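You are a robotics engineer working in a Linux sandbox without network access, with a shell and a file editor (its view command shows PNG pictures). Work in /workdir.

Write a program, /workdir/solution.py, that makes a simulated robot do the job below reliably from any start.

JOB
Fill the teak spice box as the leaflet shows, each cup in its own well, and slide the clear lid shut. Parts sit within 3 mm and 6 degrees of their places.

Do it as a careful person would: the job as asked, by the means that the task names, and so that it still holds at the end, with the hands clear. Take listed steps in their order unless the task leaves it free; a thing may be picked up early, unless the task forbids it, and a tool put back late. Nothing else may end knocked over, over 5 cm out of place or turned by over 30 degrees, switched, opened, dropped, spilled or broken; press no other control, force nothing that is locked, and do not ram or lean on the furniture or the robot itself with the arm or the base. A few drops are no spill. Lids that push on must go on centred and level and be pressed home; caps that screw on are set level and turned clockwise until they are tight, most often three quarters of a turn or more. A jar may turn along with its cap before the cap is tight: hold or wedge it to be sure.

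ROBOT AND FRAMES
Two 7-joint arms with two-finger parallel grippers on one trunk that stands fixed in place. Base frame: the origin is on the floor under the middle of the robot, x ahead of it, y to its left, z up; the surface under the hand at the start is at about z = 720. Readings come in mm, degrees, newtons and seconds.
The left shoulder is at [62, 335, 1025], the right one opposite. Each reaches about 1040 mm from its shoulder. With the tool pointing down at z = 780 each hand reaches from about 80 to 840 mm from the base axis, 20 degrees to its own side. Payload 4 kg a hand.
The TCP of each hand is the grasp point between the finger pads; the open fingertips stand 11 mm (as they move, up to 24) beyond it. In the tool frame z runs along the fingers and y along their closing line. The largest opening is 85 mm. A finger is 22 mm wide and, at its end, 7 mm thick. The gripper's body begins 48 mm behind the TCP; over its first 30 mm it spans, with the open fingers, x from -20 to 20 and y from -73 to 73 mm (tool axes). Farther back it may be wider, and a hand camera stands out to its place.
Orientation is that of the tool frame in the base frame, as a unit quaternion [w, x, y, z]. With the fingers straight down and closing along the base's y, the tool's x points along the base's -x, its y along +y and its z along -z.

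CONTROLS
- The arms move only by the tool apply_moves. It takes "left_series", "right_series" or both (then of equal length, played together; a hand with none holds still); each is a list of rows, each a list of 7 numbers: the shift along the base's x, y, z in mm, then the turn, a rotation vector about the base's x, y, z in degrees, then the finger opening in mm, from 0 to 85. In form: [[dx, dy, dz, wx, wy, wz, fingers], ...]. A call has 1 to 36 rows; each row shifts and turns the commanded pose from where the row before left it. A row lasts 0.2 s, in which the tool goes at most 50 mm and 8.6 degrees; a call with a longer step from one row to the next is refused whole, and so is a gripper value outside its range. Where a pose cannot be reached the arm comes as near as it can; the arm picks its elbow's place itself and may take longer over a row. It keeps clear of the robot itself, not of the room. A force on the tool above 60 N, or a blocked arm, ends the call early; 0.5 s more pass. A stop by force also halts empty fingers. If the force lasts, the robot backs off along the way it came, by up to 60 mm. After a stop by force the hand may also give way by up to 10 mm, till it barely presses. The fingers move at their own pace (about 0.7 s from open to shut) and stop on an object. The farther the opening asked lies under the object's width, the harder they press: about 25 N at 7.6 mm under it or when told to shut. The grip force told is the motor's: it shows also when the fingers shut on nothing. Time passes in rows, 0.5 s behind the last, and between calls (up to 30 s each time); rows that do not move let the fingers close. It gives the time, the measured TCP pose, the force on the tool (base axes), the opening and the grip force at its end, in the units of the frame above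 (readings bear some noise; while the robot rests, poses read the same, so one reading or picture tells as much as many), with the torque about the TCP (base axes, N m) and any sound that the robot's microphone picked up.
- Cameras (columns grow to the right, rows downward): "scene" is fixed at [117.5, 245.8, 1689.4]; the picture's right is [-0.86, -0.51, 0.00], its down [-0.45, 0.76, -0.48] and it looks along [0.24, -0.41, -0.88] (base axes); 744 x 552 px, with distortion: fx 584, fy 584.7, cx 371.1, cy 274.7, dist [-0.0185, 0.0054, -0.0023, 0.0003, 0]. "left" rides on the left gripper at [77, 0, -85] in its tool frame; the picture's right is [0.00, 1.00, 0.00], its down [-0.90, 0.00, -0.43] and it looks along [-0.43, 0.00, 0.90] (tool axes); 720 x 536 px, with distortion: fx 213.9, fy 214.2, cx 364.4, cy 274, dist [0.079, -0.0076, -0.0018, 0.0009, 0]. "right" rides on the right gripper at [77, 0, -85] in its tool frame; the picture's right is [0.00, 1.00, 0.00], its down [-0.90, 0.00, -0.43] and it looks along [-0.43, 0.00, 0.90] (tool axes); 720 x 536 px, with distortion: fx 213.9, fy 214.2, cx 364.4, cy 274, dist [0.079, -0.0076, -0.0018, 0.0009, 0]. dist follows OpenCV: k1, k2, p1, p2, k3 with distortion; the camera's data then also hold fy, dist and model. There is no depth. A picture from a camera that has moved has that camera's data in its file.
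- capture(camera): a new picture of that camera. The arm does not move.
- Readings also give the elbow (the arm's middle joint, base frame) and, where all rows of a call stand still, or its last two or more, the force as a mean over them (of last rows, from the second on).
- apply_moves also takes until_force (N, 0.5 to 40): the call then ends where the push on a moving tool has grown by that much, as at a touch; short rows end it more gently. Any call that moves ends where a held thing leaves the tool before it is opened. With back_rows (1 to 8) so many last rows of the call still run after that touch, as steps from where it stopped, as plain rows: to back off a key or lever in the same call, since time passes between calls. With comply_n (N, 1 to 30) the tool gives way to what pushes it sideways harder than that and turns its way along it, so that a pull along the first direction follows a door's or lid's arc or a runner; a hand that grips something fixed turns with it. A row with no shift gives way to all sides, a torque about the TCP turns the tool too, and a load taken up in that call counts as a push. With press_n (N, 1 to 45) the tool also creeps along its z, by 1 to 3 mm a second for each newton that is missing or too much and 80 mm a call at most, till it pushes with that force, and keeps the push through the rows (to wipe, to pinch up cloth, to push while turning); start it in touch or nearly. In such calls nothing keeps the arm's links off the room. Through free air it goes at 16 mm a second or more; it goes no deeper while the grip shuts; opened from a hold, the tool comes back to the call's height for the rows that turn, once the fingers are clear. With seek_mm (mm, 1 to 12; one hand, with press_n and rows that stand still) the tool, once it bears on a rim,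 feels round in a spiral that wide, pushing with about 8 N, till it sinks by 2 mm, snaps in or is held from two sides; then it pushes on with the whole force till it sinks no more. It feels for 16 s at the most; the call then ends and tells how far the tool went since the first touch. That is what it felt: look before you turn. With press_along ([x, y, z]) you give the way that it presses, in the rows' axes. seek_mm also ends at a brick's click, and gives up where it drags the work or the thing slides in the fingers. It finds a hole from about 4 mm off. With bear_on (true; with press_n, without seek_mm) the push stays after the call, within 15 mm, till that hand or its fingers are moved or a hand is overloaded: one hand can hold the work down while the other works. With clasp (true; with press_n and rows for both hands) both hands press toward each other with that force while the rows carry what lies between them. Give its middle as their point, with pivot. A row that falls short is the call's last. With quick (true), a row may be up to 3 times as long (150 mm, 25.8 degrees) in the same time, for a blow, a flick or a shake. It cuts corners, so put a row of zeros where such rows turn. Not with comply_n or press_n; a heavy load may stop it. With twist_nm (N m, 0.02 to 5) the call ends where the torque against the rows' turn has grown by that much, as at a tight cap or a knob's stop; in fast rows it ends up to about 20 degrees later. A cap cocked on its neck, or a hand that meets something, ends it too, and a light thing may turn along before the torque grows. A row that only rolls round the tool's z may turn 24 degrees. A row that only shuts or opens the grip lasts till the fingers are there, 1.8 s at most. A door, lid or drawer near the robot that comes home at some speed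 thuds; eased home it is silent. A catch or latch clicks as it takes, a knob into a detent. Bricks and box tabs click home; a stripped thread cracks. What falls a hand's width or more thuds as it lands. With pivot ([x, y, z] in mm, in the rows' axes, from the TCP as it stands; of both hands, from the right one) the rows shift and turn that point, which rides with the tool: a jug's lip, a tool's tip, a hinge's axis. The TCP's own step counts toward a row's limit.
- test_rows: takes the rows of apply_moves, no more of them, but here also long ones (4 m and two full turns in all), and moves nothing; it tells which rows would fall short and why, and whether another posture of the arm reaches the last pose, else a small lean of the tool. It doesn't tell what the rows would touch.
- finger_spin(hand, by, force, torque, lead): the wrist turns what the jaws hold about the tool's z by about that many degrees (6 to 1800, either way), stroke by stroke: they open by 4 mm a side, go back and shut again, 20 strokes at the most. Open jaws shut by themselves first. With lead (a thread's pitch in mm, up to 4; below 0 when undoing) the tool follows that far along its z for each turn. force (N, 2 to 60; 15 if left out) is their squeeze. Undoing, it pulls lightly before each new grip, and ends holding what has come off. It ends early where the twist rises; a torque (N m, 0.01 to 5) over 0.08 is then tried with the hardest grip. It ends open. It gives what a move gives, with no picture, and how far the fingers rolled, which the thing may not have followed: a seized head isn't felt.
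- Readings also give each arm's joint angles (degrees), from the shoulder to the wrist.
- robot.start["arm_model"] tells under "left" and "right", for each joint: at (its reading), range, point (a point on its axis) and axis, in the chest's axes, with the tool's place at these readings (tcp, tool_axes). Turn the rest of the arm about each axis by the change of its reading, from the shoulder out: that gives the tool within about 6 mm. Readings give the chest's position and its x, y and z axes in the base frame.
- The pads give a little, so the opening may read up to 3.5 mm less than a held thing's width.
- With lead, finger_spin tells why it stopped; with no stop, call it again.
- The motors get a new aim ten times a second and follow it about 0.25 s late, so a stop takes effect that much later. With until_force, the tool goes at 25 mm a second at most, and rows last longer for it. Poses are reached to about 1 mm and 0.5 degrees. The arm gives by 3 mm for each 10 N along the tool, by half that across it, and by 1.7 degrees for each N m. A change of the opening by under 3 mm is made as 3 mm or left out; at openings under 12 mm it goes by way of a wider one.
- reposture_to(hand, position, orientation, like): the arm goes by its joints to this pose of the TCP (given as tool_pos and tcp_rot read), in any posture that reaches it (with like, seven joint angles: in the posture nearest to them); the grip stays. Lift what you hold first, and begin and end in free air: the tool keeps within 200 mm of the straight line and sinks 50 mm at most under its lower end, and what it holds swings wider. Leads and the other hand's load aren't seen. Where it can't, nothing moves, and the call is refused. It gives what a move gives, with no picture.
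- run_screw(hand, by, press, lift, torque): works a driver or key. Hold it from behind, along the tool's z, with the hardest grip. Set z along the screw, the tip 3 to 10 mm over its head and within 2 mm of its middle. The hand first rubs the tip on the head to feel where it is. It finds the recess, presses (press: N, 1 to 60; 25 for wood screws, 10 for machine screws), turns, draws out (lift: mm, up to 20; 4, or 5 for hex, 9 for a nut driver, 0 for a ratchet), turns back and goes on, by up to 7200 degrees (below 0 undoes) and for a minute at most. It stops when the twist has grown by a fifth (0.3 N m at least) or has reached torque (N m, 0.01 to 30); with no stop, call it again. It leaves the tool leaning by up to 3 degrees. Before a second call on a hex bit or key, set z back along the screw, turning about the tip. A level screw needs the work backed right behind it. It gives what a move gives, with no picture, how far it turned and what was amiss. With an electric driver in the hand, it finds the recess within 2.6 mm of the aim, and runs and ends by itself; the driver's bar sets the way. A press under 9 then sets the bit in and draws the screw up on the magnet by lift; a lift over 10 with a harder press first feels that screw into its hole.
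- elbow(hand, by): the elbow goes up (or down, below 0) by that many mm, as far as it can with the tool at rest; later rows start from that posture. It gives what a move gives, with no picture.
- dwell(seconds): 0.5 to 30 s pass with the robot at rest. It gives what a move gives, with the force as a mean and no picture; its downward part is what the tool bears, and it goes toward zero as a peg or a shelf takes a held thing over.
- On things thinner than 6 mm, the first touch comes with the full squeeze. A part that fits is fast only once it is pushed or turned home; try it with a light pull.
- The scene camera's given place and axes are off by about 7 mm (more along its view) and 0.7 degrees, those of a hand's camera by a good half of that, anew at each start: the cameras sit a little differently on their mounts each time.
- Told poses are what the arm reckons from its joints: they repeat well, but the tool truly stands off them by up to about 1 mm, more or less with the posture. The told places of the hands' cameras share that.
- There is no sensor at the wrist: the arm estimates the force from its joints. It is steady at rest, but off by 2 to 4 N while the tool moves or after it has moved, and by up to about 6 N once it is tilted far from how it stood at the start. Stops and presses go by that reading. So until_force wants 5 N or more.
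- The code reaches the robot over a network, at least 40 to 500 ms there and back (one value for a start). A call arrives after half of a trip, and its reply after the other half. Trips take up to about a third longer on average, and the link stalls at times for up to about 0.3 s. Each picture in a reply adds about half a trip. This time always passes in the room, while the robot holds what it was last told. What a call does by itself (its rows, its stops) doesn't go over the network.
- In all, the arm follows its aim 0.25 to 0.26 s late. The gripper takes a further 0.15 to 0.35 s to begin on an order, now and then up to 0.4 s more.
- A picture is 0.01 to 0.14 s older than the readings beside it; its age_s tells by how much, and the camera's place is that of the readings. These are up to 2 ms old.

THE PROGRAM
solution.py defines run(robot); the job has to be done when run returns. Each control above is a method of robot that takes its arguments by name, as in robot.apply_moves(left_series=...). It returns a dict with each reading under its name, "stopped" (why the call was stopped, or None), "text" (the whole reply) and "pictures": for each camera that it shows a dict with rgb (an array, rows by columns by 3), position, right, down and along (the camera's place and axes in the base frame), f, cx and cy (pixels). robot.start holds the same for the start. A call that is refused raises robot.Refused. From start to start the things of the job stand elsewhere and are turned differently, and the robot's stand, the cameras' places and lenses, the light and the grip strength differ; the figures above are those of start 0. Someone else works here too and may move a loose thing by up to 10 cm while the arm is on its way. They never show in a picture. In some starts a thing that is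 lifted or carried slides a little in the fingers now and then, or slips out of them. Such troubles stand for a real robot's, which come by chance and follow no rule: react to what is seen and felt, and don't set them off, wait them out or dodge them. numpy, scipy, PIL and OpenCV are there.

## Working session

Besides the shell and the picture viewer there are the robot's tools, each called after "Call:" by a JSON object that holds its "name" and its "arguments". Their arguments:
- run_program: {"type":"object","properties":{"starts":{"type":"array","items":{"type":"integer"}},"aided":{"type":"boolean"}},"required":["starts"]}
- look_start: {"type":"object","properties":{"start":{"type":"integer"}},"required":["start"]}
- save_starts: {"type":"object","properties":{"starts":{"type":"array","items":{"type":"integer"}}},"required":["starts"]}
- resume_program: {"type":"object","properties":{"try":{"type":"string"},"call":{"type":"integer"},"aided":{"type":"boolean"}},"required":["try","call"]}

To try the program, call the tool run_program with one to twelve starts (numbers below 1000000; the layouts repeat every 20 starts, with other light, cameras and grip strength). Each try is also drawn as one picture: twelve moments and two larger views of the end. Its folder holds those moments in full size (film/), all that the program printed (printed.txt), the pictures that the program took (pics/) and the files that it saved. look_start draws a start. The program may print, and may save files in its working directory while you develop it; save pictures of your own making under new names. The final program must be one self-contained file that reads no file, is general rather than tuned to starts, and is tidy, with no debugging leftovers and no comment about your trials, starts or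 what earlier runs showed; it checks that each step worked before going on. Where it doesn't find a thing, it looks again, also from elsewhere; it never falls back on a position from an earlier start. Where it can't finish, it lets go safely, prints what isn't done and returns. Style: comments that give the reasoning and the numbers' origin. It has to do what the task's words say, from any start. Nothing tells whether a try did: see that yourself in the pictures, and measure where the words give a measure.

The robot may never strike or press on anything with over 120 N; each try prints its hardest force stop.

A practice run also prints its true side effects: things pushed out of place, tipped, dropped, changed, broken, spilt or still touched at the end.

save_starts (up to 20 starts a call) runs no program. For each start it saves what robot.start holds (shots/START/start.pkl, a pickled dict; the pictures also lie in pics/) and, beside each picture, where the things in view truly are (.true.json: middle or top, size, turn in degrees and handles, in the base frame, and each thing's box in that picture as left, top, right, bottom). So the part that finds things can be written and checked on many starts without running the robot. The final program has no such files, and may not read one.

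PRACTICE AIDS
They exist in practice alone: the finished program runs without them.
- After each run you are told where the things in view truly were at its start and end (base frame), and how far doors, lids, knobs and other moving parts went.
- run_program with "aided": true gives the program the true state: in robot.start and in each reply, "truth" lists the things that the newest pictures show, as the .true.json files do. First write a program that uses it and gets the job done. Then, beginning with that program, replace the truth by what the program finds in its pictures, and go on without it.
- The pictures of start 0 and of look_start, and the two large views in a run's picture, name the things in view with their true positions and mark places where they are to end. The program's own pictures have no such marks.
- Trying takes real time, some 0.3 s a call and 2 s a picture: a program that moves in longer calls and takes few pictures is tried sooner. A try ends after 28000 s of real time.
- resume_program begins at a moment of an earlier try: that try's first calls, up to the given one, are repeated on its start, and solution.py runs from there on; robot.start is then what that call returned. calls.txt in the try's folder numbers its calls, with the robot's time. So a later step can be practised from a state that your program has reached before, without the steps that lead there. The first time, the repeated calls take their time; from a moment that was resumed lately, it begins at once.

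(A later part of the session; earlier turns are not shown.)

```bash
cd /workdir; cat dev/p4_hand.py dev/p5_plan.py
```

```text
# ---------------------------------------------------------------------------- the hands

WIDE_OPEN = 85.0
# mm a row (0.2 s): empty, with a load, and next to things
BRISK, LADEN, GENTLE = 45.0, 25.0, 5.0
TOUCH = 6.0  # N; the force reading wanders by up to 4 N while the tool moves

# Where a hand waits while the other works. The left one stays inside its shoulder, as a wall
# stands close by on that side; both are far enough out to keep the upper arm off the vertical.
PARKING = {"left": (520, 280, 1000), "right": (420, -580, 1000)}


class Hand:
    """One arm: its readings, the pose it was last told to take, and its camera."""

    def __init__(self, robot, side, readings):
        self.robot, self.side, self.readings = robot, side, readings
        arm = robot.start["arm_model"][side]
        joints = np.array(arm["point"])
        self.shoulder = joints[1] + robot.start["chest position"]
        self.wrist_back = norm(joints[5] - arm["tcp"])
        # 20 mm short of the stretched arm leaves the elbow bent by 27 degrees.
        self.span = norm(joints[3] - joints[1]) + norm(joints[5] - joints[3]) - 20
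        self.roll_sense = -np.sign(np.dot(arm["axis"][6], arm["tool_axes"][2]))
        self.aim, self.grip = self.pose, WIDE_OPEN
        self.mount_error = np.zeros(6)
        self.other_parked = drum(shift(*PARKING["left" if side == "right" else "right"]), 130, -30, 500)

    @property
    def pose(self):
        w, x, y, z = self.readings[self.side + "_tcp_rot"]
        pose = shift(*self.readings[self.side + "_tool_pos"])
        pose[:3, :3] = Rotation.from_quat([x, y, z, w]).as_matrix()
        return pose

    @property
    def opening(self):
        return self.readings[self.side + "_opening"]

    @property
    def force(self):
        return np.array(self.readings[self.side + "_ft_force"])

    def look(self):
        return View(self.robot.capture(camera=self.side)["pictures"][self.side], self)

    def wrist(self, pose):
        """From the shoulder to the wrist."""
        return pose[:3, 3] - self.wrist_back * pose[:3, 2] - self.shoulder

    def winding(self, pose):
        """The tool's yaw from the arm's own direction; the last joint's stops are at 0 and 360."""
        upright = turn(*-lean_to(-pose[:3, 2])) @ pose @ POINTING_DOWN
        return (yaw_of(upright) - heading(self.wrist(pose))) % 360

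    def wound(self, position, winding, pitch=0.0):
        return tool_pose(position, heading(np.asarray(position) - self.shoulder) + winding, pitch)

    def reaches(self, pose):
        # Nearer than 290 mm to the shoulder's axis the hand would crowd its own arm.
        wrist = self.wrist(pose)
        nearest = min(norm(wrist[:2]), norm(pose[:2, 3] - self.shoulder[:2]))
        return (290 < norm(wrist) < self.span and nearest > 200
                and 30 <= self.winding(pose) <= 330)

    def course(self, start, goal, step):
        """Poses from start to goal, one for each row, never across the last joint's stops."""
        def state(pose, winding):
            lean = lean_to(-pose[:3, 2])
            return np.array([*pose[:3, 3], *lean[:2], heading(self.wrist(pose)) + winding])

        first, last = self.winding(start), self.winding(goal)
        if not 29 < first < 331:
            # Close to the stops only the joint's reading tells on which side of them it is.
            joint = 180 + self.roll_sense * self.readings[self.side + "_joint angles"][6]
            first = joint + wrapped(first - joint)
        if abs(first + wrapped(last - first) - 180) < 205:  # the elbow makes up for a little
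            last = first + wrapped(last - first)
        a, b = state(start, first), state(goal, last)
        rows = int(max(norm(b[:3] - a[:3]) / step, norm(b[3:] - a[3:]) / 7.0)) + 1
        return [shift(*s[:3]) @ turn(*s[3:5]) @ turn(z=s[5]) @ POINTING_DOWN
                for s in np.linspace(a, b, rows + 1)[1:]]

    def route(self, goals, step):
        """A row at rest after each goal lets the arm, which lags by a row, catch up there."""
        legs = zip([self.aim, *goals], goals)
        return [pose for start, goal in legs for pose in self.course(start, goal, step) + [goal]
                if not np.allclose(start, goal)]

    def play(self, poses, **options):
        """Run through the poses; gives the reason if the robot stopped short."""
        for first in range(0, len(poses), 36):
            aims = [self.aim, *poses[first:first + 36]]
            rows = [[*map(float, (*(b - a)[:3, 3], *turn_between(a, b), self.grip))]
                    for a, b in zip(aims, aims[1:])]
            try:
                reply = self.robot.apply_moves(**{self.side + "_series": rows}, **options)
            except self.robot.Refused as refusal:
                raise Setback(f"a move was refused: {refusal}") from refusal
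            self.readings.update(reply)
            if reply["stopped"]:
                self.aim = self.pose  # after a stop, rows count from about where the tool got to
                return reply["stopped"]
            self.aim = aims[-1]
        return None

    def move(self, *goals, step=BRISK):
        """Go through free air; anything but arriving is a setback."""
        def is_off(mm):
            return apart(self.pose, goals[-1]) > mm or norm(turn_between(self.pose, goals[-1])) > mm

        stopped = self.play(self.route(goals, step))
        if not stopped and is_off(1.2) and not is_off(15):
            # The arm's own scatter is smaller: a stop or a press has shifted what rows count from.
            LOG('resync', self.pose[:3, 3] - goals[-1][:3, 3], turn_between(goals[-1], self.pose))
            self.aim = self.pose
            stopped = self.play(self.route(goals[-1:], step))
        if stopped or is_off(4):
            self.aim = self.pose
            raise Setback(f"the {self.side} hand did not arrive: {stopped or 'it fell short'}")

    def rise_to(self, z):
        if self.aim[2, 3] < z - 1:
            self.move(shift(z=z - self.aim[2, 3]) @ self.aim, step=LADEN)

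    def feel(self, *goals, step=GENTLE, force=TOUCH):
        """Go slowly and stop at a touch; tells whether there was one."""
        return self.play(self.route(goals, step), until_force=force) is not None

        self.grip = opening
        self.play([self.aim])

    def raise_elbow(self):
        """Left to itself the elbow swings out a little with each move, toward joint stops and
        walls. The third joint tells by how much."""
        if abs(self.readings[self.side + "_joint angles"][2]) > 30:
            try:
                self.readings.update(self.robot.elbow(hand=self.side, by=200))
            except self.robot.Refused:
                pass  # it is as high as it goes here


# ---------------------------------------------------------------------------- planning

# Openings for a cup: coming down round it, the same in tight places, holding it, letting go.
ROUND_CUP, CLOSE_ROUND_CUP, HOLD_CUP, OFF_CUP = 58.0, 51.0, 34.0, 49.0
ROUND_KNOB, HOLD_KNOB = 44.0, 0.0
LOOK_HEIGHT = 105.0  # over a grasp, for the first of the two looks at a thing
LID_AHEAD = BOX_X + LID_X + 10  # the lid's x in the box before it goes in

Carry = namedtuple("Carry", "cost hand hold opening pick spin")


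def cup_hold(pitch):
    """The tool's pose in a cup's frame. The pads cover the top 18 mm, so that they end 6 mm
    over the tray when the cup is in its well; a pitched hand turns about their middle."""
    return shift(z=-9 - abs(pitch) / 10) @ turn(y=-pitch) @ shift(z=13) @ POINTING_DOWN


def way_out(cup):
    """The fingers come and go along a standing cup's axis, and from above for a lying one."""
    return cup[:3, 2] if cup[2, 2] > 0.75 else UP


def stances(hand, cup, hold, opening, solids):
    """The ways round a cup that the hand can stand in, each as a cost and the cup's frame."""
    points = hand_points(opening)
    for spin in range(0, 360, 15):
        frame = cup @ turn(z=spin)
        tool = frame @ hold
        way_in = [shift(*far * way_out(cup)) @ tool for far in (0, 15, 35)]
        if hand.reaches(tool) and hand.reaches(shift(z=LOOK_HEIGHT) @ tool):
            room = gap(swept(points, way_in), [*solids, hand.other_parked])
            if room > 0.5:
                yield 12 / min(room, 8) + abs(hand.winding(tool) - 180) / 150, frame


def plan_carry(scene, hands, name, goal, pitches):
    """The cheapest way for one hand to take the cup to the goal; None if there is none."""
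    solids, best = scene.solids(name), None
    for opening, pitch, hand in itertools.product((ROUND_CUP, CLOSE_ROUND_CUP), pitches, hands):
        # A pitch, a change of hands and a narrow opening are each taken only for good reason.
        price = abs(pitch) / 5 + hands.index(hand) + (ROUND_CUP - opening) / 2
        if best and best.cost < price + 4:
            continue
        hold = cup_hold(pitch)
        picks = list(stances(hand, scene.cups[name], hold, opening, solids))
        puts = list(stances(hand, goal, hold, OFF_CUP, solids)) if picks else []
        for (pick_cost, pick), (put_cost, put) in itertools.product(picks, puts):
            swing = abs(hand.winding(put @ hold) - hand.winding(pick @ hold))
            cost = price + pick_cost + put_cost + swing / 150
            if best is None or cost < best.cost:
                best = Carry(cost, hand, hold, opening, pick, inv(goal) @ put)
    return best


def free_spots(scene, hands, name, near):
    """Level places where both hands could get at the cup, the near and roomy ones first."""
    solids, spots = scene.solids(name, "ground"), []
    for x, y in itertools.product(range(290, 600, 20), range(-500, 300, 20)):
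        spot = shift(x, y, scene.ground((x, y, 0)) + CUP_HIGH)
        if (abs(scene.off_board(spot[:3, 3])) > CUP_R + 15
                and all(hand.reaches(hand.wound(spot[:3, 3] + 130 * UP, 180)) for hand in hands)):
            room = gap(place(spot, CUP_POINTS), solids)
            if room > 15:
                spots.append((apart(spot, near) - 5 * min(room, 60), spot))
    return [spot for _, spot in sorted(spots, key=lambda entry: entry[0])]


def lid_hold(side):
    """The tool's pose in the lid's frame. The fingers close along the lid, so that they push it
    squarely and the camera sees all of it; their tips end 4 mm over it."""
    return tool_pose((0, 0, KNOB_TOP + 8), 90 * side)


def lid_sides(scene, hand, box, margin):
    """The sides from which the hand can run the lid into a box that stands so."""
    run = [box @ shift(x, 0, SHELF_Z) for x in np.linspace(LID_SHUT, LID_AHEAD + margin, 6)]
    solids = scene.solids("ground", "sticks", "box", "lid", *WELLS)
    sides = []
    for side in (-1, 1):
        tools = [lid @ lid_hold(side) for lid in run]
        points = np.vstack([swept(LID_POINTS, run), swept(hand_points(ROUND_KNOB), tools)])
        unbroken = np.ptp([hand.winding(tool) for tool in tools]) < 120
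        if unbroken and all(map(hand.reaches, tools)) and gap(points, solids) > margin:
            sides.append(side)
    return sides


def spanner(hand, box, goal, tips_z):
    """Tool poses that take the box to the goal, with the open fingers as a spanner.

    They straddle the middle of a long wall at 27 degrees, clear by 4 mm, and meet it after a
    turn of 6; the arm gives by 2 more. They then push sideways, which does not pry them apart.
    """
    by = wrapped(yaw_of(goal) - yaw_of(box))
    boxes = [shift(*share * (goal - box)[:2, 3]) @ box @ turn(z=share * by)
             for share in np.linspace(0, 1, int(abs(by) / 3) + 2)]
    options = []
    for wall, flip in itertools.product((-1, 1), (0, 180)):
        def astride(slant):
            middle = (0, wall * (BOX_Y - WALL / 2), tips_z + fingertip(WIDE_OPEN))
            return tool_pose(middle, 90 + flip - np.sign(by) * slant)

        tools = [*(box @ astride(slant) for slant in (27, 24, 21)),
                 *(pose @ astride(19) for pose in boxes),
                 *(boxes[-1] @ astride(slant) for slant in (22, 25))]
        windings = np.array([hand.winding(tool) for tool in tools])
        if all(map(hand.reaches, tools)):
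            options.append((abs(windings - 180).max(), tools))
    return boxes, min(options, key=lambda option: option[0])[1] if options else None


def plan_room(scene, hand):
    """The least turn of the box that gives the lid a free run."""
    solids, options = scene.solids("ground", "box", *WELLS), []
    for by, aside in itertools.product(range(-120, 121, 10), (0, 20, 40, -20)):
        goal = shift(y=aside) @ scene.box @ turn(z=by)
        if by and lid_sides(scene, hand, goal, 35):  # enough for a turn that ends 4 degrees off
            boxes, tools = spanner(hand, scene.box, goal, SHELF_Z)
            if tools:
                crowding = max(8 - gap(swept(BOX_POINTS, boxes[1:]), solids), 0)
                options.append((abs(by) + abs(aside) + 20 * crowding, goal))
    if not options:
        raise Setback("there is no room to run the lid in")
    return min(options, key=lambda option: option[0])[1]
```

```bash
cd /workdir; cat dev/p6_job.py
```

```text
# ---------------------------------------------------------------------------- the job

class Job:
    def __init__(self, robot):
        readings = dict(robot.start)
        self.left, self.right = Hand(robot, "left", readings), Hand(robot, "right", readings)
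        self.hand = self.right  # the one at work
        self.load = None        # the name of what it holds ...
        self.hold = None        # ... and the tool's pose in that thing's frame
        self.scene = Scene()
        self.surveys = 0
        self.box_home = None    # where the box stood before it was turned for the lid

    # ------------------------------------------------------------------------ getting about

    @property
    def hands(self):
        return [self.hand, self.left if self.hand is self.right else self.right]

    def park(self, hand):
        if apart(hand.aim, shift(*PARKING[hand.side])) > 10:
            hand.rise_to(870)
            hand.move(hand.wound(PARKING[hand.side], np.clip(hand.winding(hand.aim), 60, 300)))
            hand.raise_elbow()

    def call_on(self, hand):
        self.hand = hand
        self.park(self.hands[1])

    def travel(self, goal):
        """Up, across and down, no higher than it takes to pass everything by 12 mm."""
        hand, solids = self.hand, self.scene.solids(self.load)
        points = hand_points(max(hand.opening, hand.grip))
        if self.load:
            shape = LID_POINTS if self.load == "lid" else CUP_POINTS
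            points = np.vstack([points, place(inv(self.hold), shape)])
        for z in min(hand.aim[2, 3], goal[2, 3]) + np.array([*range(0, 100, 10), 130, 170, 220]):
            start, end = (shift(z=max(z - pose[2, 3], 0)) @ pose for pose in (hand.aim, goal))
            if all(gap(place(pose, points), solids) > 12 for pose in hand.course(start, end, 20)):
                return hand.move(start, end, goal, step=LADEN if self.load else BRISK)
        raise Setback(f"the {hand.side} hand has no free way")

    def holds(self, name):
        """The pads give by up to 3.5 mm; shut on nothing, they close 10 mm further."""
        return abs(self.hand.opening - 2 * (KNOB_X if name == "lid" else CUP_R)) < 4.5

    def let_go(self, opening):
        self.load = None
        self.hand.set_grip(opening)
        self.hand.move(shift(z=45) @ self.hand.aim, step=2 * GENTLE)

    # ------------------------------------------------------------------------ looking

    def look_round(self):
        """Pictures of the whole table, each time from other places and other sides."""
        ahead, aside, turned = [(0, 0, 0), (30, -60, 50), (-20, 30, -30)][self.surveys % 3]
        self.surveys += 1
        tours = {self.left: [(200, 980, 70), (20, 930, 130)],
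                 self.right: [(10, 950, 250), (-150, 930, 190), (-310, 930, 130), (-500, 980, 200)]}
        views = []
        for hand, tour in tours.items():
            self.call_on(hand)
            hand.rise_to(870)
            hand.grip = WIDE_OPEN
            for y, z, winding in tour:
                hand.raise_elbow()
                hand.move(hand.wound((450 + ahead, y + aside, z), winding + turned, -10))
                views.append(hand.look())
        return views

    def survey(self):
        """Find everything anew. The first time, the empty box also calibrates the cameras."""
        scene, views = self.scene, self.look_round()
        first = scene.leaflet is None
        own = {hand: [view for view in views if view.hand is hand] for hand in self.hands if first}
        for hand in own:
            calibrate(hand, own[hand])
        scene.find_box(views)
        for hand in own:
            calibrate(hand, own[hand], scene.box)
            LOG('mount', hand.side, hand.mount_error)
        scene.refit_box(views)
        scene.find_board(views)
        scene.find_leaflet(views)
        scene.find_lid(views)
        scene.find_cups(views)

    def look_over(self, position):
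        """Two pictures from 160 mm over a place, from different sides."""
        self.call_on(self.right)
        hand, views = self.hand, []
        hand.grip = WIDE_OPEN
        first = np.clip(hand.winding(hand.aim), 60, 300)
        for winding in (first, first + 70 * np.sign(180.5 - first)):
            self.travel(hand.wound((*position[:2], BOARD_Z + 170), winding, -10))
            views.append(hand.look())
        hand.raise_elbow()
        return views

    def measure_hold(self, view):
        """Things slide in the fingers: see how this one sits now, and give its pose."""
        if not self.holds(self.load):
            raise Setback(f"the {self.load} has slipped out of the fingers")
        thing = view.tool @ inv(self.hold)
        if self.load == "lid":
            thing = self.scene.refit_lid([view], thing, (1, 2, 3, 4, 1, 1))
        else:
            # Between the flat pads a cup can only slide and pitch.
            thing, score = search([view], held_cup_edges, thing, (3, 0.3, 4, 0, 5, 0), tries=400)
            thing = fit([view], held_cup_edges, thing, (3, 0.2, 3, 0, 3, 0), reaches=(3, 2, 2))
            LOG('in hand', score, (self.hold @ inv(view.tool) @ thing)[:3, 3], turn_between(shift(), self.hold @ inv(view.tool) @ thing)[1], support([view], held_cup_edges, thing))
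            if score < SEEN - 0.1:
                raise Setback("the cup is not to be seen in the fingers")
        self.hold = inv(thing) @ view.tool
        return thing

    # ------------------------------------------------------------------------ the cups

    def pick_cup(self, name, carry):
        """Look at the cup twice on the way down, since it may be moved at any time."""
        hand, cup, views = carry.hand, carry.pick, []
        self.call_on(hand)
        hand.grip = carry.opening
        self.travel(shift(z=LOOK_HEIGHT) @ cup @ carry.hold)
        hand.raise_elbow()
        for far in (35, 22):  # the fingertips are then 17 and 4 mm over the rim
            views.append(hand.look())
            cup = self.scene.refit_cup(views, cup)
            LOG('cup refit', agreement(views[-1:], cup_edges, cup[None])[0], (cup - carry.pick)[:3, 3], angle(UP, cup[:3, 2]), self.scene.spice_in(views[-1:], cup))
            if agreement(views[-1:], cup_edges, cup[None])[0] < SEEN - 0.05:
                raise Setback("the cup is not where it was")
            hand.move(shift(*far * way_out(cup)) @ cup @ carry.hold, step=LADEN)
        if hand.feel(cup @ carry.hold):
            raise Setback("a finger met something on its way down")
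        hand.set_grip(HOLD_CUP)
        if not self.holds(name):
            raise Setback("the fingers did not close on the cup")
        self.load, self.hold = name, carry.hold
        hand.move(shift(*12 * way_out(cup)) @ hand.aim, step=GENTLE)

    def put_in_well(self, spin):
        """A cup enters only within 0.7 mm, so cup and box are measured in the same picture."""
        hand, scene, name = self.hand, self.scene, self.load
        depth = TRAY_Z - FLOOR_Z

        def over_well(height):
            return shift(z=height) @ scene.well(name) @ spin @ self.hold

        self.travel(over_well(BOX_TOP - FLOOR_Z + 5))
        state = "hovering"
        for _ in range(12):
            view = hand.look()
            cup = self.measure_hold(view)
            scene.refit_box([view], cup)
            height = (cup - scene.well(name))[2, 3]
            LOG('well', state, height, place(inv(scene.well(name) @ spin) @ cup, (0, 0, -36))[:2], angle(UP, cup[:3, 2]), hand.force)
            if state != "hovering" and scene.in_well(name, cup):
                break
            if state == "hovering":
                if not hand.feel(over_well(height), over_well(depth + 4)):
                    hand.feel(over_well(-2), step=GENTLE / 2)
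                state = "touching"
            elif state == "touching" and height < depth + 3:
                # On the tray it has to feel for the well; in the well it only rubs.
                how = {"seek_mm": 4} if height > depth - 3 else {"comply_n": 3}
                hand.play([hand.aim] * 6, press_n=8, **how)
                hand.aim, state = hand.pose, "pressed"
            else:
                hand.move(shift(z=max(depth + 8 - height, 8)) @ hand.aim, step=GENTLE)
                state = "hovering"
        else:
            raise Setback("the cup does not go into its well")
        self.let_go(OFF_CUP)
        if not scene.shows_filled([hand.look()], name):
            raise Setback("the cup has not stayed in its well")
        scene.filled.append(name)
        del scene.cups[name]

    def put_down(self, pose):
        """Set the load down there, by feel."""
        hand = self.hand
        self.travel(shift(z=25) @ pose @ self.hold)
        self.measure_hold(hand.look())
        hand.feel(shift(z=15) @ pose @ self.hold, shift(z=-5) @ pose @ self.hold)
        self.let_go(ROUND_KNOB if self.load == "lid" else CLOSE_ROUND_CUP)

    def advance_cup(self, name):
        """Take the cup to its well, or else stand it on a spot from where that can be done."""
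        scene = self.scene
        if name not in scene.cups:
            raise Setback(f"the {name} is not to be seen")
        carry = plan_carry(scene, self.hands, name, scene.well(name), (0, -10, 10, -20, 20))
        if carry:
            LOG('plan', name, carry.hand.side, carry.cost, carry.opening, angle(UP, -carry.hold[:3, 2]), yaw_of(carry.spin))
            self.pick_cup(name, carry)
            return self.put_in_well(carry.spin)
        for spot in free_spots(scene, self.hands, name, scene.cups[name])[:15:5]:
            carry = plan_carry(scene, self.hands, name, spot, (0, -20, 20, -45, 45, -60, 60))
            if carry:
                LOG('relay', name, carry.hand.side, carry.cost, carry.opening, angle(UP, -carry.hold[:3, 2]), spot[:3, 3])
                self.pick_cup(name, carry)
                self.put_down(spot @ carry.spin)
                scene.cups[name] = spot
                return None
        raise Setback(f"no hand can get at the {name}")

    # ------------------------------------------------------------------------ the box and the lid

    def inspect_box(self):
        """Measure the box from above and see that each well holds its own spice."""
        scene, views = self.scene, self.look_over(self.scene.box[:3, 3])
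        scene.refit_box(views)
        for name in WELLS:
            LOG('inspect', name, scene.spice_in(views, scene.well(name)))
            if not scene.shows_filled(views, name):
                raise Setback(f"the {name} is not in its well")
        return views

    def turn_box(self, goal, tips_z):
        hand = self.hand
        tools = spanner(hand, self.scene.box, goal, tips_z)[1]
        if not tools:
            raise Setback("the hand cannot reach to turn the box")
        hand.grip = WIDE_OPEN
        self.travel(shift(z=30) @ tools[0])
        self.scene.refit_box([hand.look()])
        if hand.feel(tools[0]) or hand.play(tools[1:], until_force=20):
            raise Setback("the box does not turn freely")
        self.let_go(WIDE_OPEN)
        self.scene.box = goal
        self.scene.find_box(self.look_over(goal[:3, 3]))
        LOG('turned', (inv(goal) @ self.scene.box)[:3, 3], yaw_of(inv(goal) @ self.scene.box))

    def pick_lid(self, sides):
        """Take the lid by its knob, with the wrist wound much as it will be at the box."""
        hand, scene, views = self.hand, self.scene, []
        ahead = scene.box @ shift(LID_AHEAD, 0, SHELF_Z)
        solids, options = scene.solids("lid"), []
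        for side, end in itertools.product(sides, (0, 180)):  # the lid goes in either way round
            lid, hold = scene.lid @ turn(z=end), lid_hold(side)
            first, last = hand.winding(lid @ hold), hand.winding(ahead @ hold)
            if hand.reaches(lid @ hold) and gap(place(lid @ hold, hand_points(ROUND_KNOB)), solids) > 1:
                options.append((abs(last - first) + abs(last - 180) / 3, lid, hold))
        if not options:
            raise Setback("the hand cannot get at the lid")
        _, lid, hold = min(options, key=lambda option: option[0])
        hand.grip = ROUND_KNOB
        self.travel(shift(z=LOOK_HEIGHT) @ lid @ hold)
        hand.raise_elbow()
        for far in (45, 22):  # the fingertips are then 30 and 7 mm over the knob
            views.append(hand.look())
            lid = scene.lid = scene.refit_lid(views[-1:], lid)
            hand.move(lid @ shift(z=far) @ hold, step=LADEN)
        if hand.feel(lid @ hold):
            raise Setback("a finger met something on its way down")
        hand.set_grip(HOLD_KNOB)
        if not self.holds("lid"):
            raise Setback("the fingers did not close on the knob")
        self.load, self.hold = "lid", hold

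    def enter_lid(self):
        """Bring the lid's front edge over the shelf, 4 mm high, and lay it on there."""
        hand, scene = self.hand, self.scene

        def at(x, height):
            return scene.box @ shift(x, 0, SHELF_Z + height) @ self.hold

        hand.move(shift(z=15) @ hand.aim, step=GENTLE)
        self.travel(at(LID_AHEAD, 25))
        for _ in range(2):
            view = hand.look()
            self.measure_hold(view)
            scene.refit_box([view])
            hand.move(at(LID_AHEAD, 4), step=GENTLE)
        before_lips = LIP_END + LID_X + 8
        if hand.feel(at(before_lips, 4)):
            raise Setback("the lid does not pass between the fences")
        hand.feel(at(before_lips, 0), step=1)

    def slide_lid(self):
        """Push the lid along its groove till it meets the far wall."""
        hand, scene = self.hand, self.scene
        for _ in range(6):
            view = hand.look()
            lid = self.measure_hold(view)
            x, y, z = (inv(scene.box) @ lid)[:3, 3]
            if x < BOX_X:  # from farther out, too little of the box shows
                scene.refit_box([view])
                x = (inv(scene.box) @ lid)[0, 3]
            LOG('slide', x, y, z, turn_between(scene.box, lid), hand.force)
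            if x < LID_SHUT + 1.5:
                return self.let_go(ROUND_KNOB)
            end = turn(z=180 * round(yaw_of(inv(scene.box) @ lid) / 180))
            run = [scene.box @ shift(along, 0, SHELF_Z + 0.6) @ end @ self.hold
                   for along in (x + 2, LID_SHUT + 6, LID_SHUT - 1.5)]
            hand.play(hand.route(run[:1], GENTLE))
            if x < LID_SHUT + 6 or not hand.feel(run[1]):
                hand.feel(run[2], step=1)
        raise Setback("the lid sticks in its groove")

    def advance_lid(self):
        """Take the next step toward a shut box that stands as it did; tells if none was left."""
        scene, views = self.scene, self.inspect_box()
        if scene.lid is None:
            raise Setback("the lid is not to be seen")
        if scene.lid_travel() is None:
            sides = lid_sides(scene, self.right, scene.box, 10)
            if not sides:
                goal = plan_room(scene, self.right)
                LOG('room', (goal - scene.box)[:3, 3], yaw_of(inv(scene.box) @ goal))
                self.box_home = scene.box if self.box_home is None else self.box_home
                self.turn_box(goal, SHELF_Z)  # 4 mm over the cups
                return False
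            self.pick_lid(sides)
            self.enter_lid()
        else:
            scene.lid = scene.refit_lid(views, scene.lid, (2, 1, 1, 0.3, 0.3, 0.5))
            LOG('lid at', (inv(scene.box) @ scene.lid)[:3, 3], scene.lid_travel())
            if scene.lid_is_shut():
                if self.box_home is None or abs(yaw_of(inv(scene.box) @ self.box_home)) < 12:
                    return True
                self.turn_box(self.box_home, SHELF_Z + LID_THICK + 2)
                scene.lid = scene.box @ shift(LID_SHUT, 0, SHELF_Z)
                return False
            self.pick_lid((-1, 1))
        self.slide_lid()
        scene.lid = scene.box @ shift(LID_SHUT, 0, SHELF_Z)
        return False

    # ------------------------------------------------------------------------ all of it

    def free_hand(self):
        """After a setback: stand what the hand holds in a safe place, and come up."""
        hand, scene = self.hand, self.scene
        hand.set_grip(hand.grip)  # fingers that have lost their load now close
        if self.load == "lid" and self.holds("lid"):
            along = (inv(scene.box) @ hand.pose @ inv(self.hold))[:3, 3]
            in_line = abs(along[1]) < 5 and abs(along[2] - SHELF_Z) < 7
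            if not in_line or along[0] > LIP_END:  # farther in, the groove bears it
                if in_line:
                    hand.feel(shift(*(LID_AHEAD - along[0]) * scene.box[:3, 0]) @ hand.aim, force=20)
                self.put_down(scene.lid)
        elif self.load and self.holds(self.load):
            hand.rise_to(BOARD_Z + BOX_TOP + 55)
            for spot in free_spots(scene, self.hands, self.load, scene.cups[self.load]):
                ways = list(stances(hand, spot, self.hold, ROUND_CUP, scene.solids(self.load)))
                if ways:
                    self.put_down(min(ways, key=lambda way: way[0])[1])
                    break
        if hand.aim[2, 3] < 870:
            self.let_go(min(max(hand.grip, hand.opening + 5), WIDE_OPEN))
        self.load = None

    def work(self):
        """Go through the leaflet's steps. After any setback, look at everything again."""
        for _ in range(4):
            try:
                if self.surveys:
                    self.free_hand()
                self.survey()
                for _ in range(24):  # two carries for each cup, and the steps of the lid
                    waiting = [name for name in WELLS if name not in self.scene.filled]
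                    if waiting:
                        self.advance_cup(waiting[0])
                    elif self.advance_lid():
                        return True
            except Setback as setback:
                LOG('SETBACK', setback)
                print(f"Setback: {setback}. Looking again.")
        return False


def run(robot):
    job = Job(robot)
    done = job.work()
    try:
        if not done:
            job.free_hand()
        job.park(job.hand)
    except Setback as setback:
        print(f"The hand could not be cleared away: {setback}.")
    if done:
        print("All eight cups are in their wells and the lid is shut.")
    else:
        missing = [name for name in WELLS if name not in job.scene.filled]
        print(f"Not done. Cups not in their wells: {', '.join(missing) or 'none'}.")
```

```bash
cd /workdir; cat dev/rec.py dev/mk.sh dev/off.py dev/calls.py
```

```text
def LOG(*a):
    def f(x):
        if isinstance(x, (float, np.floating)): return f'{x:.2f}'
        if isinstance(x, np.ndarray): return np.array2string(x, precision=1, suppress_small=True)
        if isinstance(x, (list, tuple)): return '(' + ' '.join(f(y) for y in x) + ')'
        return str(x)
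    _LOGF.write(f'[{len(_R[0].log)-1 if _R else 0}] ' + ' '.join(f(x) for x in a) + '\n'); _LOGF.flush()
_R = []


_run = run
class _Rec:
    def __init__(s, r):
        s.r = r; s.start = r.start; s.Refused = r.Refused; s.log = [('start', {}, s.pack(r.start))]
    def pack(s, out):
        out = dict(out)
        if out.get('pictures'):
            out['pictures'] = {c: {**p, 'rgb': cv2.imencode('.png', p['rgb'])[1]} for c, p in out['pictures'].items()}
        return out
    def __getattr__(s, name):
        def f(**k):
            out = getattr(s.r, name)(**k); s.log.append((name, k, s.pack(out))); return out
        return f
def run(robot):
    import pickle
    global _LOGF
    _LOGF = open('log.txt', 'w')
    r = _Rec(robot); _R[:] = [r]
    try: _run(r)
    finally:
        for i in range(0, len(r.log), 100): pickle.dump(r.log[i:i+100], open(f'rec{i//100}.pkl', 'wb'))
#!/bin/bash
cd /workdir/dev; cat p[0-9]_*.py rec.py > ../solution.py; python3 -m py_compile ../solution.py && wc -l ../solution.py
import pickle,glob,json,os,sys,time
import numpy as np, cv2
np.set_printoptions(suppress=True,precision=2,linewidth=170)
src=''.join(open(f).read() for f in sorted(glob.glob('/workdir/dev/p[0-9]_*.py')))
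open('/workdir/tmp/all.py','w').write(src)
exec(compile(src,'/workdir/tmp/all.py','exec'))
def unpack(o):
    o=dict(o)
    if o.get('pictures'): o['pictures']={c:{**p,'rgb':cv2.imdecode(p['rgb'],1)} for c,p in o['pictures'].items()}
    return o
def rec(d):
    log=[]
    for i in range(len(glob.glob(d+'/rec*.pkl'))): log+=pickle.load(open(f'{d}/rec{i}.pkl','rb'))
    return log
def short(tr): return {t['name'].split()[0] if 'cup' in t['name'] else t['name'].split()[-1]:t for t in tr}
def truth0(n):
    T={}
    for c in('scene','left','right'): T.update(short(json.load(open(f'/workdir/shots/{n%20}/pics/000_{c}.true.json'))['things']))
    T.setdefault('leaflet',dict(centre=[799,-156,853],yaw=-82)); return T
class Fake: pass
def views(d):
    log=rec(d); r=Fake(); r.start=unpack(log[0][2]); rd=dict(r.start); H={s:Hand(r,s,rd) for s in('left','right')}
    V=[View(r.start['pictures'][s],H[s]) for s in H]
    for v in V: v.truth=short(r.start.get('truth',[])); v.call=0
    for i,(n,k,o) in enumerate(log[1:],1):
        if n=='capture':
            v=View(unpack(o)['pictures'][k['camera']],H[k['camera']]); v.truth=short(o.get('truth',[])); v.call=i; V.append(v)
        else: rd.update(o)
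    return V,H
def shot(n):
    r=Fake(); r.start=pickle.load(open(f'/workdir/shots/{n}/start.pkl','rb')); rd=dict(r.start); H={s:Hand(r,s,rd) for s in('left','right')}
    return [View(r.start['pictures'][s],H[s]) for s in H],H
def num(d): return int(d.split('start')[-1].split('_')[0].strip('/'))
def draw(v,pts=(),box=None,sc=1,mask=False,g=1):
    im=((v.rgb[...,::-1]/255.)**g*255).astype(np.uint8).copy(); x0=y0=0
    if mask: im[cv2.morphologyEx(v.clear,cv2.MORPH_GRADIENT,np.ones((2,2),np.uint8))>0]=(0,255,0)
    if box is not None:
        x0,y0,w,h=[int(b) for b in box]; im=cv2.warpAffine(im,np.float32([[1,0,-x0],[0,1,-y0]]),(w,h))
    im=cv2.resize(im,None,fx=sc,fy=sc,interpolation=cv2.INTER_CUBIC if sc>1 else cv2.INTER_AREA)
    for P,c in zip(pts,[(0,255,0),(255,0,255),(255,255,0),(0,255,255),(255,0,0)]*9):
        for u in (v.project(P).reshape(-1,2)-[x0,y0]+.5)*sc-.5: cv2.circle(im,(int(round(u[0])),int(round(u[1]))),1,c,-1)
    return np.ascontiguousarray(im[::-1,::-1])
def sheet(ims,nc,out='/workdir/tmp/v.png',labels=None):
    ims=[i.copy() for i in ims]
    for i,l in zip(ims,labels or []): cv2.putText(i,str(l),(3,12),0,.42,(0,255,255))
    while len(ims)%nc: ims.append(ims[0]*0)
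    cv2.imwrite(out,np.vstack([np.hstack(ims[i:i+nc]) for i in range(0,len(ims),nc)]))

def cal(d):
    V,H=views(d); T=truth0(num(d))
    box=shift(*T['box']['centre'][:2],728.6)@turn(z=T['box']['yaw'])
    for s in('left','right'):
        vs=[v for v in V[:8] if v.hand is H[s]]
        calibrate(H[s],vs); b=calibrate(H[s],vs,box)
    for v in V: v.remount()
    return V,H,T,b
RUNS=sorted(glob.glob('/workdir/runs/007_*'))

exec(open('/workdir/dev/rec.py').read().split('_R = []')[0]); _R=[]; _LOGF=sys.stdout
def some(d,calls):
    """views at these call numbers, calibrated as in the run"""
    d=glob.glob('/workdir/runs/'+d+'*')[-1] if not d.startswith('/') else d
    log=rec(d); r=Fake(); r.start=unpack(log[0][2]); rd=dict(r.start); H={s:Hand(r,s,rd) for s in('left','right')}; V={}; first=[]
    for i,(n,k,o) in enumerate(log[1:],1):
        if n=='capture':
            if i in calls or len(first)<6:
                v=View(unpack(o)['pictures'][k['camera']],H[k['camera']]); v.truth=short(o.get('truth',[])); v.call=i
                if i in calls: V[i]=v
                if len(first)<6:
                    first.append(v)
                    if len(first)==6:
                        f=d+'/mount.pkl'
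                        if not os.path.exists(f):
                            T=truth0(num(d)); box=shift(*T['box']['centre'][:2],728.6)@turn(z=T['box']['yaw'])
                            for h in H.values(): vs=[w for w in first if w.hand is h]; calibrate(h,vs); calibrate(h,vs,box)
                            pickle.dump({s:H[s].mount_error for s in H},open(f,'wb'))
                        for s,m in pickle.load(open(f,'rb')).items(): H[s].mount_error=m
                        for w in first: w.remount()
        else: rd.update(o)
    return [V[i] for i in calls]
def logged(d,word):
    d=glob.glob('/workdir/runs/'+d+'*')[-1] if not d.startswith('/') else d
    return [(int(l[1:l.index(']')]),l.strip()) for l in open(d+'/log.txt') if word in l]
from off import *
d=glob.glob('/workdir/runs/'+sys.argv[1]+'*')[-1]; log=rec(d); a,b=int(sys.argv[2]),int(sys.argv[3])
for i,(n,k,o) in enumerate(log):
    if a<=i<=b:
        if n=='capture': print(i,'capture',k['camera']); continue
        s='left' if 'left_series' in k or k.get('hand')=='left' else 'right'
        if s+'_tool_pos' not in o: print(i,n,o.get('text')); continue
        print(i,n[:5],s[0],len(k.get(s+'_series',[])),{x:k[x] for x in k if 'series' not in x} or '','t',o['time_s'],np.round(o[s+'_tool_pos'],1),'q',np.round(o[s+'_joint angles']).astype(int),'el',np.round(o[s+'_elbow']).astype(int),'F',np.round(o[s+'_ft_force'],1),'op',o[s+'_opening'],o['stopped'] or '')
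```

```bash
cd /workdir; cut -c1-260 runs/010_start52/log.txt | head -90
```

```text
[11] resync [ 1.1 -1.8 -1. ] [ 0.1 -0.1 -0. ]
[17] resync [-0.3  1.4  0.2] [ 0.3 -0.  -0.2]
[22] mount right [ 4.4 -1.9 -7.2 -0.1 -0.4  0.5]
[22] mount left [-1.7 -2.7 -7.2 -0.2 -0.1  0. ]
[22] box support (0.85 0.85) [0.4 1.4 0.5] -0.21
[22] board 0.32
[22] leaflet 0.68
[22] lid (0.52 0.21 0.19 0.19) [ 536.6 -541.8  734.8]
[22] cups {'mustard': (0.59, [566.0, 178.0, 749.0], 4), 'lentil': (0.6, [467.0, -3.0, 747.0], 5), 'turmeric': (0.62, [364.0, -4.0, 747.0], 11), 'cumin': (0.59, [527.0, 108.0, 748.0], 0), 'coriander': (0.52, [377.0, 87.0, 746.0], 5), 'urad': (0.47, [503.0, -66.
[22] plan turmeric right 6.91 58.00 0.00 -135.00
[24] cup refit 0.53 [-1.3 -0.8  0.3] 0.00 (turmeric 2.87)
[25] resync [ 0.8 -0.2 -1.2] [-0.1  0.1  0.3]
[27] cup refit 0.60 [-1.  -0.2  0.3] 0.00 (lentil 3.18)
[33] in hand 0.55 [-0.3 -0.1 -1.2] 1.00 0.74
[33] box support (0.91 0.91) [0.1 0.1 0.9] 0.17
[33] well hovering 56.21 [-0.4 -0.1] 1.24 [ 1.2 -1.8  1. ]
[36] in hand 0.45 [ 1.5 -1.1 -1. ] -4.15 0.42
[36] box support (0.90 0.90) [-0.   0.3  0.9] 0.07
[36] well touching -1.95 [ 4.5 -0.4] 4.03 [ 2.4 -3.3  1.3]
[39] seated? turmeric 0.63 [-0.5 -0.5]
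[39] plan mustard left 5.14 58.00 0.00 120.00
[40] resync [-0.5 -0.3  1.3] [ 0.  -0.2 -0.1]
[42] resync [-0.5 -0.5 -1. ] [ 0.1 -0.3  0.1]
[46] cup refit 0.66 [ 0.9  0.5 -2.4] 0.00 (mustard 0.59)
[48] cup refit 0.70 [ 0.4  0.2 -2.4] 0.00 (mustard 0.80)
[54] in hand 0.61 [ 0.5 -0.3 -0.7] 1.38 0.74
[54] box support (0.93 0.93) [-0.1 -0.4  0.4] 0.13
[54] well hovering 57.39 [-0.2 -0.2] 1.17 [-1.  -0.2 -1.6]
[57] in hand 0.58 [ 5.3  0.4 -6.5] -5.75 0.55
[57] box support (0.92 0.94) [ 0.2 -0.3  0.6] -0.02
[57] well touching -7.13 [8.7 0.9] 5.62 [-1.5 -1.1  0.5]
[59] in hand 0.58 [ 0.3  0.1 -0. ] -0.32 0.59
[59] box support (0.93 0.93) [-0.2  0.1  0.7] -0.03
[59] well pressed -7.41 [8.7 0.9] 5.73 [-3.2  0.2  7.8]
[60] resync [-0.1  1.1 -4.5] [0.6 0.2 0.1]
[62] in hand 0.68 [-4.8 -0.3  6.9] 6.54 0.82
[62] box support (0.88 0.88) [-0.1  0.1  0.4] 0.04
[62] well hovering 26.32 [-0.9  1. ] 0.64 [-1.4 -0.5 -2. ]
[65] in hand 0.62 [ 5.3  0.1 -6. ] -5.23 0.58
[65] box support (0.91 0.92) [ 0.1 -0.1  0.6] -0.04
[65] well touching -6.67 [8.6 0.9] 5.25 [-0.7 -0.4  2. ]
[67] in hand 0.60 [ 0.4 -0.1 -0.3] -0.45 0.56
[67] box support (0.92 0.91) [-0.1  0.1  0.6] 0.00
[67] well pressed -7.07 [8.8 0.8] 5.38 [-1.6  1.1  6.8]
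[68] resync [-0.2  0.7 -4.3] [ 0.2  0.2 -0. ]
[70] in hand 0.68 [-5.1  0.   6.6] 5.84 0.82
[70] box support (0.89 0.89) [ 0.  -0.2  0.4] 0.02
[70] well hovering 25.77 [0.  1.3] 0.22 [-0.2 -1.3 -1.7]
[73] in hand 0.61 [ 5.1  0.1 -5.7] -5.42 0.58
[73] box support (0.92 0.91) [-0.1 -0.1  0.6] -0.03
[73] well touching -6.85 [8.6 0.5] 5.22 [-2.3 -0.8  1.4]
[75] in hand 0.60 [ 0.6  0.1 -0.6] -0.39 0.58
[75] box support (0.93 0.93) [-0.1  0.3  0.5] -0.00
[75] well pressed -7.43 [9.  0.7] 5.35 [-3.5 -0.2  7.6]
[76] resync [ 0.3  0.8 -5. ] [ 0.2  0.2 -0. ]
[78] in hand 0.68 [-5.2 -0.2  7. ] 6.03 0.82
[78] box support (0.85 0.86) [ 0.3 -0.2  0.4] 0.02
[78] well hovering 27.32 [0.1 0.7] 0.43 [-0.5 -0.3 -1.6]
[81] in hand 0.60 [ 5.6  0.5 -5.9] -5.39 0.58
[81] box support (0.91 0.91) [-0.3  0.1  0.7] -0.03
[81] well touching -6.69 [8.9 0.4] 5.62 [-0.5 -1.2  1.4]
[83] in hand 0.59 [ 0.1  0.  -0.2] -0.15 0.62
[83] box support (0.91 0.92) [ 0.1 -0.   0.6] 0.01
[83] well pressed -6.95 [8.9 0.6] 5.47 [-2.   0.1  7.4]
[84] resync [-0.2  0.7 -5.2] [0. 0. 0.]
[85] SETBACK the cup does not go into its well
[89] in hand 0.62 [-5.  -0.2  6.8] 5.73 0.80
[100] resync [1.  0.4 0.7] [0.  0.2 0.2]
[110] resync [-0.5  1.3 -0.9] [-0.1  0.3  0.2]
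[112] box support (0.77 0.77) [0.1 0.2 0.4] -0.01
[112] board 0.38
[112] leaflet 0.64
[112] lid (0.52 0.26 0.17 0.16) [ 536.6 -542.5  733.8]
[112] cups {'cumin': (0.62, [525.0, 107.0, 752.0], 6), 'lentil': (0.59, [467.0, -5.0, 748.0], 1), 'urad': (0.47, [504.0, -71.0, 746.0], 4), 'mustard': (0.57, [370.0, 277.0, 741.0], 3), 'turmeric': (0.6, [355.0, -227.0, 756.0], 2), 'coriander': (0.48, [381.0, 8
[112] plan mustard left 5.14 58.00 0.00 120.00
[115] cup refit 0.69 [-0.4  3.6 -3.2] 0.00 (mustard 0.54)
[117] cup refit 0.70 [-0.6  3.3 -3.2] 0.00 (mustard 1.27)
[123] in hand 0.61 [ 0.1 -0.4 -1.1] 0.66 0.82
[123] box support (0.92 0.92) [-0.   0.3  0.3] 0.21
[123] well hovering 55.53 [-0.4  0.2] 1.06 [ 0.  -0.8 -1.3]
[126] in hand 0.58 [ 5.2  0.6 -6.7] -6.17 0.55
[126] box support (0.93 0.93) [-0.3  0.   0.6] -0.07
[126] well touching -7.54 [8.3 0.6] 5.77 [-1.1 -1.1 -0.1]
[128] in hand 0.57 [ 0.4  0.2 -0.6] -0.02 0.54
[128] box support (0.93 0.93) [ 0.1 -0.   0.6] -0.00
[128] well pressed -8.24 [8.7 0.8] 5.54 [-2.5  0.   6.6]
[129] resync [-0.3  0.8 -4.9] [0.2 0.2 0. ]
[131] in hand 0.68 [-5.1 -0.6  7.8] 6.62 0.84
[131] box support (0.89 0.89) [ 0.2 -0.1  0.5] 0.03
[131] well hovering 26.77 [-0.9  0.9] 0.83 [-1.   0.  -1.2]
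```

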